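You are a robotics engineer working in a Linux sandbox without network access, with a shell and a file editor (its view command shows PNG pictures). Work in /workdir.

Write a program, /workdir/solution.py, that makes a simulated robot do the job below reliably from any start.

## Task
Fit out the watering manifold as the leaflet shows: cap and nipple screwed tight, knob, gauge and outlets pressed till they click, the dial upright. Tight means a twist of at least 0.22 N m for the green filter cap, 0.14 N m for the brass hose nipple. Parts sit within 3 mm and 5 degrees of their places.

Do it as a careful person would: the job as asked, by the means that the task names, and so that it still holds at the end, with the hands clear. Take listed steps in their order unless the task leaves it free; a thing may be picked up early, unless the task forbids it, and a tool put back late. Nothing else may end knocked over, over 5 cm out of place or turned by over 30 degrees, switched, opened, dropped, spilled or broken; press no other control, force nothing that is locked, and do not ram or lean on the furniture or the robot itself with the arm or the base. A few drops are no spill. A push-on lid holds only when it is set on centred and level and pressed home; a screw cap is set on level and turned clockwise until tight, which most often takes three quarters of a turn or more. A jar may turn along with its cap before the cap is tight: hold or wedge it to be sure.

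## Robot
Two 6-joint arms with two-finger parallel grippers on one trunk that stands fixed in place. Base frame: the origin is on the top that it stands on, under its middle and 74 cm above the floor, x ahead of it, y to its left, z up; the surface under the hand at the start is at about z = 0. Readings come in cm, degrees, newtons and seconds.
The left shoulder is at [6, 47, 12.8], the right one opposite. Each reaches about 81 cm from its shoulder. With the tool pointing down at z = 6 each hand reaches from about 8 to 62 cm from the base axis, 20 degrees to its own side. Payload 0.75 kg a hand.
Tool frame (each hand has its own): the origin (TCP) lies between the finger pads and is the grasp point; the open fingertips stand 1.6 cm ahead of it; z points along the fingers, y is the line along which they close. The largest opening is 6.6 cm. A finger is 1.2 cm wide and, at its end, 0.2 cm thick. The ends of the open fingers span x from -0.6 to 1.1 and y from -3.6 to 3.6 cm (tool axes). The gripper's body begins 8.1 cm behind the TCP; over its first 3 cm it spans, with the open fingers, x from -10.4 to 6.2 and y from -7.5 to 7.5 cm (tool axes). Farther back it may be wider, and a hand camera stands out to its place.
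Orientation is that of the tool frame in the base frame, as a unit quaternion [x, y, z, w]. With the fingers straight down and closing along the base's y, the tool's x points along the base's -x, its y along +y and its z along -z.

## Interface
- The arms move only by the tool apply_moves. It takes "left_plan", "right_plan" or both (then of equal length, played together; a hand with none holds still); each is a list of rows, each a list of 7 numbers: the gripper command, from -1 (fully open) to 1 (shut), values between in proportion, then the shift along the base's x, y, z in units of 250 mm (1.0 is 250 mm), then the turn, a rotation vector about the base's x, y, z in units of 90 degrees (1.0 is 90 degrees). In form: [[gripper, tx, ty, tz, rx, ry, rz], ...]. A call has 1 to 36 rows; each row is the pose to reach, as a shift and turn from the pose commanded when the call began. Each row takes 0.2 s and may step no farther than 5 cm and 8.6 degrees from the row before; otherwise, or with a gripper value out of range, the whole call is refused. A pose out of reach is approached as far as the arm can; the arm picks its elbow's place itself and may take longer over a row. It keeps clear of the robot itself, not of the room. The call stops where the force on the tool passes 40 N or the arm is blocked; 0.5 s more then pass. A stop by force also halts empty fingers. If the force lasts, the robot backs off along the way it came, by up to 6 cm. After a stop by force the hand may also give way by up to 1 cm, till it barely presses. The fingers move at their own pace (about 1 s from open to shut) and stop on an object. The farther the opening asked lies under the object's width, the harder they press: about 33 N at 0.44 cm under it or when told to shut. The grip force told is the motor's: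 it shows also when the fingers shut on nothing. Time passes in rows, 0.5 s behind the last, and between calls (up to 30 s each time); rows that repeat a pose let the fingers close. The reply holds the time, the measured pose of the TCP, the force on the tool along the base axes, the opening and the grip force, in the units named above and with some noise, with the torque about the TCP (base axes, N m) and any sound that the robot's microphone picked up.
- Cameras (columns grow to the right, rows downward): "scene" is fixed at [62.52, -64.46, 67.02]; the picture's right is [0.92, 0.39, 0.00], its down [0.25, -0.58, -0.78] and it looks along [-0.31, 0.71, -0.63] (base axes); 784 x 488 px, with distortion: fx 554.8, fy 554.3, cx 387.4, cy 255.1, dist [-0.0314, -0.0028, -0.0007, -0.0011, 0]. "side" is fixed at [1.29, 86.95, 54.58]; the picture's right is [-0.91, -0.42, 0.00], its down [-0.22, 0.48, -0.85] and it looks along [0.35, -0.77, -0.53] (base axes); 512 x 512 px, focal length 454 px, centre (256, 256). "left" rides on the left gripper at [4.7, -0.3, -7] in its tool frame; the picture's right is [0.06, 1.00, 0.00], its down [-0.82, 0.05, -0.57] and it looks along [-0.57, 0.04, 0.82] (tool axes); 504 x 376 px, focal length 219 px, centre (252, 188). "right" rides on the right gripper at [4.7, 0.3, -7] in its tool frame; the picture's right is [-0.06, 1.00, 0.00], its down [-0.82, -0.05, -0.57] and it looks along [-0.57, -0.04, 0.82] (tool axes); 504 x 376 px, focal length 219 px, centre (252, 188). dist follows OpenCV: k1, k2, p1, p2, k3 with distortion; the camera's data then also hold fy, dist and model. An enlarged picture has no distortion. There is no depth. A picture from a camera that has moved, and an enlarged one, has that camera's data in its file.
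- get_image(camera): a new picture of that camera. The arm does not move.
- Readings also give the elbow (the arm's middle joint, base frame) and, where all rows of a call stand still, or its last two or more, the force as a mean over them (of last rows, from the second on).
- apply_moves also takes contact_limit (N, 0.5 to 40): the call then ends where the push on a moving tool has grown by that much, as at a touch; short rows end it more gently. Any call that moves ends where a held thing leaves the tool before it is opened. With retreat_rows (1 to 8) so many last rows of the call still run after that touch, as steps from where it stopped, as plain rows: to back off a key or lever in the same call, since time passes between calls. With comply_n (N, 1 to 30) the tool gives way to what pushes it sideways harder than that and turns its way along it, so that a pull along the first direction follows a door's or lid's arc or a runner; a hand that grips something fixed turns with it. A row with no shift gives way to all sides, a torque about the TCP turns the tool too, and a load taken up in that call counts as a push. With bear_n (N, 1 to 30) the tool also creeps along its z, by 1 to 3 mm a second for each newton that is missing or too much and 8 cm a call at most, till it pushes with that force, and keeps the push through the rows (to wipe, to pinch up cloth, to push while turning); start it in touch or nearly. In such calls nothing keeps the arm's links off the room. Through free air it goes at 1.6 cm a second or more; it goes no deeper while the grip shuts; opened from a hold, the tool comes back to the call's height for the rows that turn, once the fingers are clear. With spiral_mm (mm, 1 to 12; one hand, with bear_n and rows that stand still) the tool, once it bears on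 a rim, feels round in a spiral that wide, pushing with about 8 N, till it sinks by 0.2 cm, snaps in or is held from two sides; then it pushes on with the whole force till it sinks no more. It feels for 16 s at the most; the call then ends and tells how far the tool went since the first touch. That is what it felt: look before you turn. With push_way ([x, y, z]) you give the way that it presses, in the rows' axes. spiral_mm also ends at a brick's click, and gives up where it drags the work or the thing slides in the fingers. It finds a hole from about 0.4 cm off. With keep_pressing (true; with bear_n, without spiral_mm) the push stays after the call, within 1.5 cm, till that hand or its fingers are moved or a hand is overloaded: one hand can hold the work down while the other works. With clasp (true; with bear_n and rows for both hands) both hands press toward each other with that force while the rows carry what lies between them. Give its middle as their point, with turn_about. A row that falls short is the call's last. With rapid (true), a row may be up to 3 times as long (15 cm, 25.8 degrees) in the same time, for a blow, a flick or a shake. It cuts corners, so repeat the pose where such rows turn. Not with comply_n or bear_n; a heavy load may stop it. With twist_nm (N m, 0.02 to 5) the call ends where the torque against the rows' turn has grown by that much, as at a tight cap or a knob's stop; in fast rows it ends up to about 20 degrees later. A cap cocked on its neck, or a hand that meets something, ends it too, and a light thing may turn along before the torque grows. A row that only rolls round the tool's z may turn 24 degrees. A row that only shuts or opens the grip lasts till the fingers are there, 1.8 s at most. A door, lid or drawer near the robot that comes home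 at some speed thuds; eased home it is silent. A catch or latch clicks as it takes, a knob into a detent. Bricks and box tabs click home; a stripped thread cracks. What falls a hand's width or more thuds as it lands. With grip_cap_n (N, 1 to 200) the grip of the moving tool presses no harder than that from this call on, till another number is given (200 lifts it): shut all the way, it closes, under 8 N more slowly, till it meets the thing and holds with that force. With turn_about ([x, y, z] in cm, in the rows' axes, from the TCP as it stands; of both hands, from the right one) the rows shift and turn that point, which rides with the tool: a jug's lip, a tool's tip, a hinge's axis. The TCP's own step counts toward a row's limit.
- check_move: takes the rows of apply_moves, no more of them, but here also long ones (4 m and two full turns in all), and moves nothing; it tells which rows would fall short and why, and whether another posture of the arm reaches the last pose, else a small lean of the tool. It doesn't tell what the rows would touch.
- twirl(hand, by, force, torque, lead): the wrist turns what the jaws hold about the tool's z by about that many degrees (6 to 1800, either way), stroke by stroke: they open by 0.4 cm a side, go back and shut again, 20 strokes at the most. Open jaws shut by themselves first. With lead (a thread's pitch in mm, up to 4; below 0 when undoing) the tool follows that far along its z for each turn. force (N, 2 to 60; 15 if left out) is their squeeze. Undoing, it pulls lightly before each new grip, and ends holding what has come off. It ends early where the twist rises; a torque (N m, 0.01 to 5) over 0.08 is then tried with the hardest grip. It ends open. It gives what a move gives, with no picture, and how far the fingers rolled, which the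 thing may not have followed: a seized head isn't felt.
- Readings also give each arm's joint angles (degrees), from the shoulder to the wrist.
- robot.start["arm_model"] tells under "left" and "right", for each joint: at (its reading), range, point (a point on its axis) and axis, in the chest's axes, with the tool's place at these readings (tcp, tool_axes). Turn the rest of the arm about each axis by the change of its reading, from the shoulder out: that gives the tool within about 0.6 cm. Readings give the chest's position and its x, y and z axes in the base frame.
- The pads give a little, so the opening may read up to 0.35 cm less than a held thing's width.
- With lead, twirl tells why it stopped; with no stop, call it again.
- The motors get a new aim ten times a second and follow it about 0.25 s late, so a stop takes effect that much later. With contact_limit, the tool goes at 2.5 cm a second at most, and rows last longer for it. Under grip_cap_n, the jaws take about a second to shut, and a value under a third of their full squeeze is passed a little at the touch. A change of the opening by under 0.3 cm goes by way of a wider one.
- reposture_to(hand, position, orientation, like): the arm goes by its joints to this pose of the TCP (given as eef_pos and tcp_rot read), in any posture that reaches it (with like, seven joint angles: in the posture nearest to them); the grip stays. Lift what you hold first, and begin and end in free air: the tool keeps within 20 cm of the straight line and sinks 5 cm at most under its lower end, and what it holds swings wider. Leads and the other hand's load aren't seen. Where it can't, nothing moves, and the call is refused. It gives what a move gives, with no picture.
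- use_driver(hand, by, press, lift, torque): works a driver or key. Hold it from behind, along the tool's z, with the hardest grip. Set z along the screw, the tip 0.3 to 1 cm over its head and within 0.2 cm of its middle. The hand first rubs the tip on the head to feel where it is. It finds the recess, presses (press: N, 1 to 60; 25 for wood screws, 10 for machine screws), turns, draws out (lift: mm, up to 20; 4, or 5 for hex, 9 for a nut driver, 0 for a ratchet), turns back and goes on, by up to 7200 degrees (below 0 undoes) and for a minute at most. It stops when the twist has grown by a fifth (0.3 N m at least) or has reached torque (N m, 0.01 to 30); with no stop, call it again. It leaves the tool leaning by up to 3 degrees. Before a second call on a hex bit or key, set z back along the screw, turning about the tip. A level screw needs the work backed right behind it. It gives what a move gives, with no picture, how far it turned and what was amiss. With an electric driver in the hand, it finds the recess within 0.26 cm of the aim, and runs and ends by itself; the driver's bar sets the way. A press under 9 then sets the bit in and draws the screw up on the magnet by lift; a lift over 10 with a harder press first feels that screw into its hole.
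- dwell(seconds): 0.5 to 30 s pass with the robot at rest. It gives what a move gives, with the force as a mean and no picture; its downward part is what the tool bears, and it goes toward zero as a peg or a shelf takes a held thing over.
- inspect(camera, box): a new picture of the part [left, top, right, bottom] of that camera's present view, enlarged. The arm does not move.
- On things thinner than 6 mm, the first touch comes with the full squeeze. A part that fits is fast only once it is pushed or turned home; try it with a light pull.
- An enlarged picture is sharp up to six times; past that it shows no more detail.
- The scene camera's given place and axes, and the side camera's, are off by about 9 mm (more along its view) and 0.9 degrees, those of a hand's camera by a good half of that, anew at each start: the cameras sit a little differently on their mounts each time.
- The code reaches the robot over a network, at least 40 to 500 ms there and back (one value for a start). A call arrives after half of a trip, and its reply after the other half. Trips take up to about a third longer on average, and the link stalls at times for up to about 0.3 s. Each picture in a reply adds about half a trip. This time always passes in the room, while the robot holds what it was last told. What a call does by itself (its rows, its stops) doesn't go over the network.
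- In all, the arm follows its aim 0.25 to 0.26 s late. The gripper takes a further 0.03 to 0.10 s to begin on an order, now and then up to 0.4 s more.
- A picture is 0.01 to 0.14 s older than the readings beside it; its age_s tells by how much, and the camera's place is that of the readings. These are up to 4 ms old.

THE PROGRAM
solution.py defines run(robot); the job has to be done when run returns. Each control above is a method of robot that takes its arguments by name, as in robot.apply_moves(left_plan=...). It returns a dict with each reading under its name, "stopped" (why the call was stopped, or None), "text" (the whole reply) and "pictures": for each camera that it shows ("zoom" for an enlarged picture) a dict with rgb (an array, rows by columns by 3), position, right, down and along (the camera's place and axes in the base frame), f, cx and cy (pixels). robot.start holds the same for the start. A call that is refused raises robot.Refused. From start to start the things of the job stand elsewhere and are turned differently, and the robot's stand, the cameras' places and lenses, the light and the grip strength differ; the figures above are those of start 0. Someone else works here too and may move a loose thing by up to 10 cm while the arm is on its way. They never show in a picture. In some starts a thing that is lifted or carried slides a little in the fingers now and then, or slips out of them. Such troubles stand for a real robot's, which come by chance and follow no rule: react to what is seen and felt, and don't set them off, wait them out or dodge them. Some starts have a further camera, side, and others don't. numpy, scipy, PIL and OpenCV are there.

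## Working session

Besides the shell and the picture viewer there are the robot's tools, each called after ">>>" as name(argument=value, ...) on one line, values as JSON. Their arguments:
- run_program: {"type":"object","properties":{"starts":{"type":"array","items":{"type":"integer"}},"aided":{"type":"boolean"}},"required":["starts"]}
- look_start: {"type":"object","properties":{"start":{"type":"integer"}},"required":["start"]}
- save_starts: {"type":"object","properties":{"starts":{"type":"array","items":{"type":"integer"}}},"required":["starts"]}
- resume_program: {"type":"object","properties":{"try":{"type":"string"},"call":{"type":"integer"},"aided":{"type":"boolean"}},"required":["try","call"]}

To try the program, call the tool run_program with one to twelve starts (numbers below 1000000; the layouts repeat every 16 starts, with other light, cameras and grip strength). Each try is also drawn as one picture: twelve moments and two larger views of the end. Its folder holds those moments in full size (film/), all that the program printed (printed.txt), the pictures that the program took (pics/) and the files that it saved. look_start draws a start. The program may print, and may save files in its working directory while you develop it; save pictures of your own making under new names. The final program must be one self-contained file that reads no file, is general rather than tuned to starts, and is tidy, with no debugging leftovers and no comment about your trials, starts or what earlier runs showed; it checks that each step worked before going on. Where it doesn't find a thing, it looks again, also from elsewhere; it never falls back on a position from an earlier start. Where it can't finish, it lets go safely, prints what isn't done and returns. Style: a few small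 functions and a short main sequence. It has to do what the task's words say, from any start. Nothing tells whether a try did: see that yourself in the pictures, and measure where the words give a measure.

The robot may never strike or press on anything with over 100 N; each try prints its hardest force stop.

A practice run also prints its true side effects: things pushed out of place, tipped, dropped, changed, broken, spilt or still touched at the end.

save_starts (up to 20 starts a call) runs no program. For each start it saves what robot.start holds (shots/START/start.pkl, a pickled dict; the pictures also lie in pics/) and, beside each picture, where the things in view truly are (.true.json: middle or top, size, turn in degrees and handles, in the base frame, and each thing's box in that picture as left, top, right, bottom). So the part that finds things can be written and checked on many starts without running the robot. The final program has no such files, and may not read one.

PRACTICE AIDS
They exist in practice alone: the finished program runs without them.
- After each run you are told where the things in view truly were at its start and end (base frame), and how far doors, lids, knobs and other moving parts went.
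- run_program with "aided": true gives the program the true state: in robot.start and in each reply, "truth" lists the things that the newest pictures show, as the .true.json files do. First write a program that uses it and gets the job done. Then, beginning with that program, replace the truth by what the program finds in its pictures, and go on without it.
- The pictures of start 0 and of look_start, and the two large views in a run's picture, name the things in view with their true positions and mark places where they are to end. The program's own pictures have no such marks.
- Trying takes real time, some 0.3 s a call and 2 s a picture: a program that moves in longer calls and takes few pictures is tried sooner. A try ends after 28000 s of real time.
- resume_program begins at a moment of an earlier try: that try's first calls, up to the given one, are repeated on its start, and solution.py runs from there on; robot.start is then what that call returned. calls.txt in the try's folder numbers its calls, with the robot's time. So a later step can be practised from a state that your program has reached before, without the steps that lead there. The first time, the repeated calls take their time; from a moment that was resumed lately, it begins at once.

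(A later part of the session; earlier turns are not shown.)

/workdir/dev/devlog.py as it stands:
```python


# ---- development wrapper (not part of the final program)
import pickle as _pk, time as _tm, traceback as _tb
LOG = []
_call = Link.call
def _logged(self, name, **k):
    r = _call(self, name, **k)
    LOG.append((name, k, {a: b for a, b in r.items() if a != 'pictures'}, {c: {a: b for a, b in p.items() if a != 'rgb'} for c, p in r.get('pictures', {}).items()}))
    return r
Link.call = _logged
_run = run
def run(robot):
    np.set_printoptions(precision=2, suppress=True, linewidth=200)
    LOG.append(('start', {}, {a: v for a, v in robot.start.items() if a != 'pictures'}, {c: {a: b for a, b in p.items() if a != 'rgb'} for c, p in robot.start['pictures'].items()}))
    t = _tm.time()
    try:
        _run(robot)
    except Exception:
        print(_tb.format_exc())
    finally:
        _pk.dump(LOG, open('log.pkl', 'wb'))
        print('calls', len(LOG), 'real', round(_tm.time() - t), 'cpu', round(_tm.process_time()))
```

```bash
cd /workdir; ls; ls dev dev/src runs; wc -l dev/src/*.py; cat dev/build.sh
```

```text
__pycache__
dev
pics
runs
shots
solution.py
start0
tmp
dev:
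__pycache__
ba.py
base0.py
build.sh
devlog.py
e1.py
e2.py
e3.py
fing.py
kin0.py
lib.py
man.py
mont.py
parts0.py
replay.py
src
t1.py
t2.py
t3.py
t4.py
t5.py
t6.py
t7.py
t8.py
t9.py
vis0.py
x1.py
x2.py

dev/src:
a_head.py
b_vision.py
c_arm.py
d_calib.py
f_room.py
g_plan.py

runs:
002_start0
003_start0
004_start0
005_start0
005_start1
005_start2
006_start0
006_start10
006_start13
006_start2
007_start0
007_start13
007_start2
008_start0
008_start1
008_start10
008_start15
008_start3
008_start5
009_start3
009_start4
   97 dev/src/a_head.py
  202 dev/src/b_vision.py
  150 dev/src/c_arm.py
   73 dev/src/d_calib.py
  107 dev/src/f_room.py
  102 dev/src/g_plan.py
  731 total
#!/bin/bash
# usage: build.sh [extra files...]  -> /workdir/solution.py with logging ; build.sh final -> clean
cd /workdir/dev
cat src/*.py > lib.py
if [ "$1" == final ]; then cp lib.py ../solution.py; else cat lib.py "$@" devlog.py > ../solution.py; fi
python3 -m py_compile ../solution.py && wc -l ../solution.py
```

```bash
cd /workdir; cat dev/src/a_head.py dev/src/b_vision.py
```

```text
"""Fit out the watering manifold, guided by the two hand cameras.

The manifold serves as a calibration target for both arms. Each part is then found by colour, measured by
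fitting its outline, gripped, measured again in the fingers, brought over its socket and seated.
Lengths are in cm, angles in radians, poses are 4 x 4 matrices in the base frame.
"""
from itertools import product

import cv2
import numpy as np
from numpy import radians
from numpy.linalg import inv, norm
from scipy.optimize import least_squares
from scipy.spatial.transform import Rotation

# ---------------------------------------------------------------- what the things look like

# Half sections (radius, height) of the parts, from the foot up.
PROFILES = {
    'ring': [(1.7, .08), (1.78, 0), (2.22, 0), (2.3, .08), (2.3, .4), (2.22, .48), (1.78, .48), (1.7, .4), (1.7, .08)],
    'screen': [(1.0, 0), (1.21, 0), (1.21, 5.8), (1.0, 5.8), (1.0, 0)],
    'cap': [(0, 3.6), (1.8, 3.6), (1.8, 0), (2.35, 0), (2.35, 3.76), (2.24, 4), (0, 4)],
    'nipple': [(0, 1.6), (1.05, 1.6), (1.05, 0), (1.43, 0), (1.43, 1.69), (1.16, 1.96), (.61, 1.96), (.64, 3.54),
               (.58, 4.2), (.44, 4.2), (.44, 2.5)],
    'knob': [(0, 0), (.38, 0), (.38, 1.15), (.92, 1.15), (.92, 1.72), (1.5, 1.72), (1.5, 3.06), (1.3, 3.3), (0, 3.3)],
    'gauge': [(0, 0), (.38, 0), (.38, 1.2), (.6, 1.2), (.6, 2), (2, 2), (2, 3.74), (1.91, 3.9), (1.82, 3.9), (0, 3.9)],
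    'plug': [(0, 0), (.38, 0), (.38, 1.2), (.8, 1.2), (.8, 3), (0, 3)],
    'dripper': [(0, 0), (.38, 0), (.38, 1.15), (.95, 1.15), (.95, 2.74), (.81, 2.98), (.24, 3.03), (.24, 3.58),
                (.31, 3.58), (.2, 4.1), (0, 4.1)],
    'mister': [(0, 0), (.38, 0), (.38, 1.2), (.77, 1.2), (.77, 1.76), (.59, 1.86), (.59, 4.93), (.77, 5.03),
               (.77, 6.41), (.42, 6.52), (.42, 6.94), (.29, 7.1), (0, 7.1)],
}

# The manifold's frame: origin on the table under the plate's middle, y toward the nipple.
PLATE_X, PLATE_Y, PLATE_TOP = 5.45, 19.4, .8
PIPE_Z, SOCKET_TOP = 2.6, 5.35
NIPPLE_Y, KNOB_Y, FILTER_Y, GAUGE_Y = 17.15, 12.15, 6.36, .36
OUTLET_X, OUTLET_YS = 3.0, (-4.24, -8.44, -12.64, -16.84)
MOUTH = [(1, SOCKET_TOP), (.54, SOCKET_TOP), (.405, SOCKET_TOP - .11), (.405, SOCKET_TOP - 1.2)]
FILTER = [(2.39, PLATE_TOP), (2.39, 5.05), (1.6, 5.05), (1.6, 6.89), (1.28, 6.89), (1.28, 4), (0, 4)]
INLET = [(1.46, PLATE_TOP), (1.46, 4.6), (.85, 4.6), (.85, 5.8), (.58, 5.8), (.58, 4), (0, 4)]
VALVE = [(1.46, PLATE_TOP), (1.46, 4.53), (1, 4.53)] + MOUTH
RISER = [(.7, PIPE_Z), (1, 4.7)] + MOUTH
RISERS = [(x, y) for x in (-OUTLET_X, OUTLET_X) for y in OUTLET_YS] + [(0, GAUGE_Y)]
UPRIGHTS = [(FILTER, (0, FILTER_Y)), (INLET, (0, NIPPLE_Y)), (VALVE, (0, KNOB_Y))] + [(RISER, at) for at in RISERS]
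PIPES = [((x, -18), (x, -2.44), .97) for x in (-OUTLET_X, OUTLET_X)] + [
    ((0, -3.65), (0, NIPPLE_Y), 1.06), ((-OUTLET_X, -3.65), (OUTLET_X, -3.65), 1)]

X, Y, Z = np.eye(3)


class Trouble(Exception):
    """A step did not work out; the message says which."""


# ---------------------------------------------------------------- geometry

def unit(v):
    return v / np.maximum(norm(v, axis=-1, keepdims=True), 1e-12)


def turn(vector):
    return cv2.Rodrigues(np.array(vector, float))[0]


def turn_vector(matrix):
    return cv2.Rodrigues(np.ascontiguousarray(matrix))[0].ravel()


def pose(axes=np.eye(3), place=(0, 0, 0)):
    result = np.eye(4)
    result[:3, :3], result[:3, 3] = axes, place
    return result


def put(frame, points):
    return np.asarray(points, float) @ frame[:3, :3].T + frame[:3, 3]


def shifted(frame, shift):
    return pose(frame[:3, :3], frame[:3, 3] + shift)


def nudged(frame, step):
    """The frame turned about its origin by step[:3] and shifted by step[3:]."""
    return pose(turn(step[:3]) @ frame[:3, :3], frame[:3, 3] + step[3:])


def step_between(start, end):
    return np.r_[turn_vector(end[:3, :3] @ start[:3, :3].T), end[:3, 3] - start[:3, 3]]


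def tool_axes(yaw, lean):
    """Fingers down, then leaning by `lean` toward the heading `yaw`; a positive lean lowers the camera."""
    return turn(yaw * Z) @ turn((np.pi - lean) * Y)


# ---------------------------------------------------------------- fitting outlines to pictures

class Shape:
    """A thing made of turned solids (profile, origin, axis) and straight edges (start, end)."""

    def __init__(self, solids, lines=(), spacing=.15):
        bands, creases, flanks = [], [], []
        for profile, origin, axis in solids:
            profile = np.array(profile, float)
            u = unit(np.cross(axis, [.3, .5, .1]))
            v = np.cross(axis, u)
            runs = np.diff(profile, axis=0)
            normals = unit(runs[:, ::-1] * [1, -1])
            for i, run in enumerate(runs):
                count = int(np.ceil(norm(run) / spacing)) * (normals[i, 0] > .2)
                flanks += [(len(bands), (k + .5) / count, side) for k in range(count) for side in (1, -1)]
                bands.append([*origin, *axis, *u, *v, *profile[i], *profile[i + 1], *normals[i]])
            for i in np.nonzero(profile[:, 0])[0]:
                (radius, height), normal = profile[i], unit(normals[max(i - 1, 0):i + 1].sum(0))
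                angles = np.linspace(0, 2 * np.pi, max(12, int(2 * np.pi * radius / spacing)), endpoint=False)
                out = np.outer(np.cos(angles), u) + np.outer(np.sin(angles), v)
                creases.append(np.c_[origin + height * axis + radius * out, np.cross(axis, out),
                                     normal[0] * out + normal[1] * axis])
        for start, end in np.array(lines, float):
            points = np.linspace(start, end, int(norm(end - start) / spacing / 2) + 4)[1:-1]
            creases.append(np.c_[points, np.tile(np.r_[unit(end - start), Z], (len(points), 1))])
        self.bands = np.reshape(bands, (-1, 18))
        self.flanks = np.reshape(flanks, (-1, 3))
        self.creases = np.vstack(creases)

    def hides(self, eye, points):
        """Whether the shape lies between the eye and each point."""
        rays, axes, start = points - eye, self.bands[:, 3:6], eye - self.bands[:, :3]
        r0, z0, r1, z1, nr, nz = self.bands[:, 12:].T
        sz, dz = (start * axes).sum(1), rays @ axes.T
        ss, sd, dd = (start ** 2).sum(1) - sz ** 2, rays @ start.T - dz * sz, (rays ** 2).sum(1)[:, None] - dz ** 2
        k, m = nr * r0 + nz * (z0 - sz), -nz * dz
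        a, b, c = nr ** 2 * dd - m * m, nr ** 2 * sd - k * m, nr ** 2 * ss - k * k
        hidden = np.zeros(len(points), bool)
        with np.errstate(all='ignore'):
            root = np.sqrt(np.where(abs(nr) < 1e-3, 0, b * b - a * c))
            for t in ((root - b) / a, (-root - b) / a):
                r, z = np.sqrt(ss + 2 * t * sd + t * t * dd) - r0, sz + t * dz - z0
                along = (r * (r1 - r0) + z * (z1 - z0)) / ((r1 - r0) ** 2 + (z1 - z0) ** 2)
                hidden |= ((t > 0) & (t < 1) & (along >= 0) & (along <= 1) & (abs(nr * r + nz * z) < 5e-3)).any(1)
        return hidden

    def outline(self, eye):
        """Rows of point, tangent and surface normal along all creases and all silhouettes seen from the eye."""
        band = self.bands[self.flanks[:, 0].astype(int)]
        origin, axis, u, v = np.split(band[:, :12], 4, axis=1)
        r0, z0, r1, z1, nr, nz = np.split(band[:, 12:], 6, axis=1)
        x, y, z = (((eye - origin) * e).sum(1, keepdims=True) for e in (u, v, axis))
        cosine = (nr * r0 + nz * (z0 - z)) / (nr * np.hypot(x, y) + 1e-9)
        angle = np.arctan2(y, x) + self.flanks[:, 2:] * np.arccos(np.clip(cosine, -1, 1))
        out = np.cos(angle) * u + np.sin(angle) * v
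        run = (z1 - z0) * axis + (r1 - r0) * out
        rows = np.c_[origin + z0 * axis + r0 * out + self.flanks[:, 1:2] * run, unit(run), nr * out + nz * axis]
        return np.vstack([self.creases, rows[abs(cosine[:, 0]) < 1]])

    def edges(self, picture, frame):
        """The outline points that the picture can show (in the shape's frame) and their normals in the picture."""
        eye = put(inv(frame), picture.camera[:3, 3])
        rows = self.outline(eye)
        rows = rows[picture.shows(put(frame, rows[:, :3]))]
        rows = rows[~self.hides(eye, rows[:, :3] + .015 * rows[:, 6:])]
        here, next_to = (picture.project(put(frame, rows[:, :3] + k * rows[:, 3:6]))[0] for k in (0, .01))
        return rows[:, :3], unit(next_to - here)[:, ::-1] * [1, -1]


def manifold_shape():
    solids = [(profile, np.r_[at, 0], Z) for profile, at in UPRIGHTS]
    for start, end, radius in PIPES:
        run = np.r_[np.subtract(end, start), 0]
        solids.append(([(0, 0), (radius, 0), (radius, norm(run)), (0, norm(run))], np.r_[start, PIPE_Z], unit(run)))
    corners = [(x * PLATE_X, y * PLATE_Y, PLATE_TOP) for x, y in ((-1, -1), (1, -1), (1, 1), (-1, 1))]
    return Shape(solids, [(corners[i - 1], corners[i]) for i in range(4)], .25)


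MANIFOLD = manifold_shape()
SHAPES = {kind: Shape([(profile, np.zeros(3), Z)], spacing=.12) for kind, profile in PROFILES.items()}


def sample(image, pixels):
    return cv2.remap(image, pixels.astype(np.float32), None, cv2.INTER_LINEAR, borderMode=cv2.BORDER_REPLICATE)


class Picture:
    """A hand camera's picture, placed by the arm's calibration."""

    def __init__(self, data, arm):
        self.rgb, self.focal, self.centre = data['rgb'], data['f'], np.array([data['cx'], data['cy']])
        self.tone = cv2.GaussianBlur(np.log(self.rgb.astype(np.float32) + 20), (0, 0), .7)
        self.arm, self.width = arm, arm.width
        self.joints = arm.solve(camera_pose(data) @ inv(arm.design_mount))
        self.place()

    def place(self):
        self.tool = self.arm.forward(self.joints + self.arm.offsets)
        self.camera = self.tool @ self.arm.mount
        self.covered = np.zeros(self.rgb.shape[:2], np.uint8)
        for finger in both_fingers(FINGER_HULL, self.width):
            self.cover(put(self.tool, finger))

    def cover(self, points):
        cv2.fillConvexPoly(self.covered, cv2.convexHull(np.int32(self.project(points)[0])), 1)

    def project(self, points):
        local = (points - self.camera[:3, 3]) @ self.camera[:3, :3]
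        depth = np.maximum(local[..., 2], .5)
        return local[..., :2] / depth[..., None] * self.focal + self.centre, depth

    def rays(self, pixels):
        flat = (np.asarray(pixels, float) - self.centre) / self.focal
        return unit(flat @ self.camera[:3, :2].T + self.camera[:3, 2])

    def shows(self, points):
        pixels, depth = self.project(points)
        last = np.array(self.covered.shape[::-1]) - 4
        column, row = np.moveaxis(np.clip(pixels, 0, last).astype(int), -1, 0)
        return (depth > 1) & (pixels > 3).all(-1) & (pixels < last).all(-1) & (self.covered[row, column] == 0)

    def nearest_edges(self, pixels, normals, reach):
        """For each pixel the offset along its normal to the likeliest edge, and that edge's strength (0 to 1)."""
        steps = np.arange(-np.ceil(reach) - 2, np.ceil(reach) + 2.1)
        line = pixels[:, None] + steps[:, None] * normals[:, None]
        tone = sum(sample(self.tone, line + k * normals[:, None, ::-1] * [1, -1]) for k in (-1.5, 0, 1.5)) / 3
        slope = norm(tone[:, 2:] - tone[:, :-2], axis=2) / 2
        before, here, after = slope[:, :-2], slope[:, 1:-1], slope[:, 2:]
        peak = (here > before) & (here >= after) & (here > .02)
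        offset = steps[2:-2] + peak * (before - after) / np.minimum(2 * (before - 2 * here + after), -1e-9)
        strength = peak * np.minimum(here / .15, 1)
        best = np.arange(len(pixels)), (strength * np.exp(-(offset / reach) ** 2)).argmax(1)
        return offset[best], strength[best]

    def edge_maps(self, blur):
        """How much of an edge there is at each pixel, for eight directions of its normal."""
        tone = cv2.GaussianBlur(self.tone, (0, 0), blur)
        dx, dy = cv2.Sobel(tone, -1, 1, 0) * blur / 8, cv2.Sobel(tone, -1, 0, 1) * blur / 8
        slopes = np.array([norm(dx * np.cos(a) + dy * np.sin(a), axis=2) for a in np.arange(8) * np.pi / 8])
        return np.clip(slopes - np.roll(slopes, 4, axis=0), 0, .07) * (self.covered == 0)


def camera_pose(data):
    u, _, vt = np.linalg.svd(np.array([data['right'], data['down'], data['along']]).T)
    return pose(u @ vt, data['position'])


def sweep(shape, frame, picture, spans, spacing):
    """The frame, shifted within +-spans, at which the shape's outline lies best on edges; and a score."""
    points, normals = shape.edges(picture, frame)
    if len(points) < 20:
        return frame, 0
    keep = slice(None, None, max(1, len(points) // 250))
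    points, normals = put(frame, points[keep]), normals[keep]
    maps = picture.edge_maps(max(1., .4 * spacing * picture.focal / np.median(picture.project(points)[1])))
    bins = np.round(np.arctan2(normals[:, 1], normals[:, 0]) / np.pi * 8).astype(int) % 8
    shifts = np.array(list(product(*[np.arange(-round(s / spacing), round(s / spacing) + 1) * spacing for s in spans])))
    pixels = np.clip(picture.project(points + shifts[:, None])[0] + .5, 0, np.array(maps.shape[:0:-1]) - 1).astype(int)
    scores = maps[bins, pixels[..., 1], pixels[..., 0]].mean(1)
    return shifted(frame, shifts[scores.argmax()]), scores.max()


def fit(shape, frame, pictures, reaches, doubt, axes=np.eye(3)):
    """Pull the shape's outline onto the pictures' edges, searching ever nearer (`reaches`, cm).

    `doubt` holds how far the given frame may be off about and along `axes`. Returns the frame, the share
    of the outline that lies on edges, and the information matrix of the fit.
    """
    root = np.kron(np.eye(2), axes) / doubt
    first, stiffness = frame, root @ root.T
    share, information = 0., np.zeros((6, 6))
    for reach in reaches:
        matches = []
        for picture in pictures:
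            points, normals = shape.edges(picture, frame)
            if len(points) > 10:
                pixels, depth = picture.project(put(frame, points))
                scale = picture.focal / np.median(depth)
                near = np.clip(reach * scale, 1.5, 25)
                offset, strength = picture.nearest_edges(pixels, normals, near)
                matches.append((picture, points, normals, pixels + offset[:, None] * normals, strength, near / 3, scale))
        if not matches:
            return first, 0., information
        for _ in range(3):
            information, pull, on_edge = np.zeros((6, 6)), np.zeros(6), []
            for picture, points, normals, goals, strength, spread, scale in matches:
                world = put(frame, points)
                pixels, depth = picture.project(world)
                miss = ((goals - pixels) * normals).sum(1)
                slope = np.c_[normals * picture.focal, -(normals * (pixels - picture.centre)).sum(1)] / depth[:, None]
                slope = slope @ picture.camera[:3, :3].T
                slope = np.c_[np.cross(world - frame[:3, 3], slope), slope]
                weight = strength / (spread + miss ** 2 / spread) ** 2 / 10
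                information += slope.T @ (slope * weight[:, None])
                pull += slope.T @ (weight * miss)
                on_edge.append((abs(miss) < max(.8, .04 * scale)) & (strength > 0))
            frame = nudged(frame, np.linalg.solve(information + stiffness, pull + stiffness @ step_between(frame, first)))
            share = np.concatenate(on_edge).mean()
    return frame, share, information
```

```bash
cd /workdir; cat dev/src/c_arm.py dev/src/d_calib.py
```

```text
# ---------------------------------------------------------------- the arms

# A finger in the tool frame, y counted from its inner face: its outline seen from the side, and its edges
# as the hand camera sees them.
PAD = np.array([(-2.44, 0, -5), (-.11, 0, 1.61), (.89, 0, 1.61), (1.84, 0, -3.2)])
FINGER_EDGES = np.array([[(.89, .15, 1.61), (1.4, 1.31, -.97)], [(.89, 0, 1.61), (-.11, 0, 1.61)],
                         [(-.11, 0, 1.61), (-1.28, .32, -1.7)]])
FINGER_HULL = np.array([(-.15, -.03, 1.66), (.93, -.03, 1.66), (.93, .25, 1.66), (2.05, 2.7, -3.6), (-2.6, .6, -5.2),
                        (-2.6, 4, -5.2), (1.5, 4.5, -5)])


def both_fingers(points, width):
    return [(points + [0, width / 2, 0]) * [1, side, 1] for side in (1, -1)]


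class Arm:
    """One arm: its kinematics, its calibration and its moves. Poses given to it and by it are true ones."""

    def __init__(self, link, name):
        self.link, self.name, self.side = link, name, 1 if name == 'left' else -1
        model = link.reading['arm_model'][name]
        shoulder, elbow, wrist = np.array(model['point'])[[1, 3, 5]]
        self.shoulder = shoulder + [0, 0, link.reading['chest position'][2]]
        self.lengths = norm(elbow - shoulder), norm(wrist - elbow), norm(model['tcp'] - wrist)
        self.limits = radians(np.array(model['range'])[[0, 1, 3, 4, 5, 6]])
        self.limits[1:3] += (self.solve(self.read_pose())[1:3] - radians(model['at'])[[1, 3]])[:, None]
        self.limits[[3, 4], 0], self.limits[3, 1] = radians([-100, 18]), radians(100)
        self.design_mount = self.mount = inv(self.read_pose()) @ camera_pose(link.reading['pictures'][name])
        self.offsets = np.zeros(6)
        self.opening = 6.6

    def forward(self, joints):
        waist, shoulder, elbow, twist, bend, roll = joints
        upper = turn(waist * Z) @ turn(shoulder * Y)
        fore = upper @ turn(elbow * Y)
        hand = fore @ turn(twist * Z) @ turn(bend * Y) @ turn(roll * Z)
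        return pose(hand, self.shoulder + np.c_[upper[:, 2], fore[:, 2], hand[:, 2]] @ self.lengths)

    def solve(self, tool):
        """The joint angles for a tool pose; the arm is stretched out where it does not reach."""
        upper, fore, hand = self.lengths
        x, y, z = tool[:3, 3] - hand * tool[:3, 2] - self.shoulder
        elbow = np.arccos(np.clip((x * x + y * y + z * z - upper ** 2 - fore ** 2) / (2 * upper * fore), -1, 1))
        shoulder = np.arctan2(np.hypot(x, y), z) - np.arctan2(fore * np.sin(elbow), upper + fore * np.cos(elbow))
        waist = np.arctan2(y, x)
        wrist = (turn(waist * Z) @ turn((shoulder + elbow) * Y)).T @ tool[:3, :3]
        return np.array([waist, shoulder, elbow, np.arctan2(wrist[1, 2], wrist[0, 2]),
                         np.arccos(np.clip(wrist[2, 2], -1, 1)), np.arctan2(wrist[2, 1], -wrist[2, 0])])

    def slack(self, tool):
        """How far the pose keeps the joints from their ends and from a straight elbow; negative beyond them."""
        joints = self.solve(tool)
        return min(joints[2] - radians(20), *(joints - self.limits[:, 0]), *(self.limits[:, 1] - radians(4) - joints),
                   joints[5] - self.limits[5, 0] - radians(4))

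    def read_pose(self):
        reading = self.link.reading
        return pose(Rotation.from_quat(reading[self.name + '_tcp_rot']).as_matrix(), reading[self.name + '_eef_pos'])

    @property
    def tool(self):
        return self.forward(self.solve(self.read_pose()) + self.offsets)

    @property
    def width(self):
        return self.link.reading[self.name + '_width']

    def play(self, steps, **options):
        """Run rows given as turns and shifts from the pose last commanded."""
        rows = [[float(v) for v in (1 - self.opening / 3.3, *step[3:] / 25, *step[:3] / radians(90))] for step in steps]
        return self.link.call('apply_moves', **{self.name + '_plan': rows}, **options)

    def follow(self, tools, **options):
        """Pass through tool poses, one a row."""
        for k in range(0, len(tools), 36):
            start = self.read_pose()
            steps = [step_between(start, self.forward(self.solve(tool) - self.offsets)) for tool in tools[k:k + 36]]
            reply = self.play(steps, **options)
            if reply['stopped']:
                break
        return reply

    def glide(self, goal, pace=2., **options):
        """Go straight to a tool pose, `pace` cm a row."""
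        start = self.tool
        step = step_between(start, goal)
        count = int(np.ceil(max(norm(step[3:]) / pace, norm(step[:3]) / radians(7), .5)))
        return self.follow([nudged(start, step * (k + 1) / count) for k in range(count)], **options)

    def settle(self, goal, point, across=.06, upright=.12, tries=7):
        """Work against the joints' friction till `point` (tool frame) is where it would be at the goal pose."""
        gain = np.ones(3)
        for attempt in range(tries + 1):
            tool = self.tool
            miss = put(goal, point) - put(tool, point)
            if attempt == tries or (norm(miss[:2]) < across and abs(miss[2]) < upright):
                return miss
            swing = step_between(tool, goal)[:3]
            swing *= norm(swing) > radians(.6)
            miss[2] *= abs(miss[2]) > upright / 2
            shift = np.clip(miss * gain, -abs(miss) - .15, abs(miss) + .15) - np.cross(swing, tool[:3, :3] @ point)
            count = int(max(norm(shift) / .6, norm(swing) / radians(3))) + 1
            self.play([np.r_[swing, shift] * (k + 1) / count for k in range(count)])
            moved = put(self.tool, point) - put(tool, point)
            gain = np.where(moved * miss < .3 * miss ** 2, 1.8, .9)

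    def grip(self, opening, **options):
        self.opening = float(np.clip(opening, 0, 6.6))
        return self.play([np.zeros(6)], **options)

    def look(self, point=None, span=0):
        """A picture: the whole view, or enlarged to about `span` cm around a point."""
        if point is None:
            return Picture(self.link.call('get_image', camera=self.name)['pictures'][self.name], self)
        lens = self.link.lenses[self.name]
        size = np.array(lens['rgb'].shape[1::-1])
        x, y, depth = put(inv(self.tool @ self.mount), point)
        half = size / 2 / np.clip(size[1] * depth / lens['f'] / span, 1.2, 6)
        middle = np.clip(np.array([x, y]) / depth * lens['f'] + [lens['cx'], lens['cy']], half, size - half)
        box = [int(v) for v in (*middle - half, *middle + half)]
        return Picture(self.link.call('inspect', camera=self.name, box=box)['pictures']['zoom'], self)


class Link:
    """The robot, with its latest readings."""

    def __init__(self, robot):
        self.robot, self.reading, self.lenses = robot, robot.start, robot.start['pictures']

    def call(self, name, **arguments):
        try:
            reply = getattr(self.robot, name)(**arguments)
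        except self.robot.Refused as refusal:
            raise Trouble(f'{name} was refused: {refusal}')
        if 'left_eef_pos' in reply:
            self.reading = reply
        return reply


def joint_path(arm, tools):
    """Rows that lead through the tool poses with the joints moving evenly, easing off at the end."""
    corners = [arm.solve(tool) for tool in tools]
    joints = np.vstack([np.linspace(a, b, 12, endpoint=False) for a, b in zip(corners, corners[1:])] + corners[-1:])
    poses = [arm.forward(q) for q in joints]
    steps = np.array([step_between(a, b) for a, b in zip(poses, poses[1:])])
    rows = np.r_[0, np.cumsum(np.maximum(norm(steps[:, 3:], axis=1) / 4.2, norm(steps[:, :3], axis=1) / radians(7.8)))]
    marks = np.r_[np.linspace(0, max(rows[-1] - .6, 0), int(rows[-1] + .4) + 1)[1:], max(rows[-1] - .15, 0), rows[-1]]
    return [arm.forward([np.interp(mark, rows, column) for column in joints.T]) for mark in marks]


# ---------------------------------------------------------------- calibration

class Calibration:
    """The manifold's pose, the arms' joint offsets and the cameras' mounts, from all sightings so far."""

    DOUBT = np.r_[np.tile(np.r_[radians([.3, .3, .3, 3, 3, 3]), radians([.6] * 3), [.6] * 3], 2), 1, 50, 50, .3]

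    def __init__(self, arms):
        self.arms, self.values = arms, np.zeros(28)
        self.sightings, self.fingers = [], []
        self.guess = self.manifold = None

    def adopt(self, values):
        for arm, own in zip(self.arms, values[:24].reshape(2, 12)):
            arm.offsets, arm.mount = own[:6], nudged(arm.design_mount, own[6:])
        self.manifold = nudged(self.guess, np.r_[0, 0, values[24:]])

    def misfit(self, values):
        self.adopt(values)
        misses = [values / self.DOUBT]
        for arm, joints, seen, anchor, weight in self.sightings:
            camera = arm.forward(joints + arm.offsets) @ arm.mount
            misses.append(weight @ step_between(camera @ seen @ anchor, self.manifold @ anchor))
        for arm, seen, weight in self.fingers:
            misses.append(weight @ step_between(arm.mount @ seen, np.eye(4)))
        return np.concatenate(misses)

    def update(self):
        self.values = least_squares(self.misfit, self.values, x_scale=np.minimum(self.DOUBT, 1), loss='soft_l1',
                                    f_scale=2, max_nfev=5, ftol=1e-3).x
        self.adopt(self.values)

    @staticmethod
    def weight(information, transfer, noise):
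        spread = transfer @ inv(information + 1e-3 * np.eye(6)) @ transfer.T + np.diag(np.repeat(noise, 3) ** 2)
        return np.linalg.cholesky(inv(spread)).T

    def note_manifold(self, picture, frame, information):
        """Take in where a picture shows the manifold."""
        if self.guess is None:
            self.guess = pose(turn(np.arctan2(frame[1, 0], frame[0, 0]) * Z), frame[:3, 3] * [1, 1, 0])
        middle, transfer = MANIFOLD.edges(picture, frame)[0].mean(0), np.eye(6)
        transfer[3:, :3] = np.cross(frame[:3, :3] @ middle, np.eye(3))
        self.sightings.append((picture.arm, picture.joints, inv(picture.camera) @ frame, pose(place=middle),
                               self.weight(information, transfer, (radians(.12), .03))))
        self.update()

    def note_fingers(self, picture):
        """Take in where a picture shows the fingertips."""
        shape = Shape([], np.vstack(both_fingers(FINGER_EDGES, picture.width)), .03)
        picture.covered[:] = 0
        frame, share, information = fit(shape, picture.tool, [picture], (.3, .2, .1, .05), (.005,) * 3 + (.2,) * 3)
        if share > .6:
            weight = self.weight(information, np.kron(np.eye(2), picture.tool[:3, :3].T), (radians(.2), .015))
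            self.fingers.append((picture.arm, inv(picture.camera) @ frame, weight))
            self.update()
        return share > .6


def spot_manifold(picture, frame, spans, yaws):
    """Search a picture for the manifold around a frame; returns what `fit` returns."""
    tries = [sweep(MANIFOLD, nudged(frame, np.r_[0, 0, yaw, 0, 0, 0]), picture, spans, .5) for yaw in radians(yaws)]
    tries.sort(key=lambda item: -item[1])
    best = frame, 0, None
    for start, _ in tries[:3]:
        found = fit(MANIFOLD, start, [picture], (1, 1, .7, .5, .3, .2, .1), (.1, .1, .1, 2, 2, 2))
        if found[1] > best[1] and len(MANIFOLD.edges(picture, found[0])[0]) > 500:
            best = found
        if best[1] > .66:
            break
    return best
```

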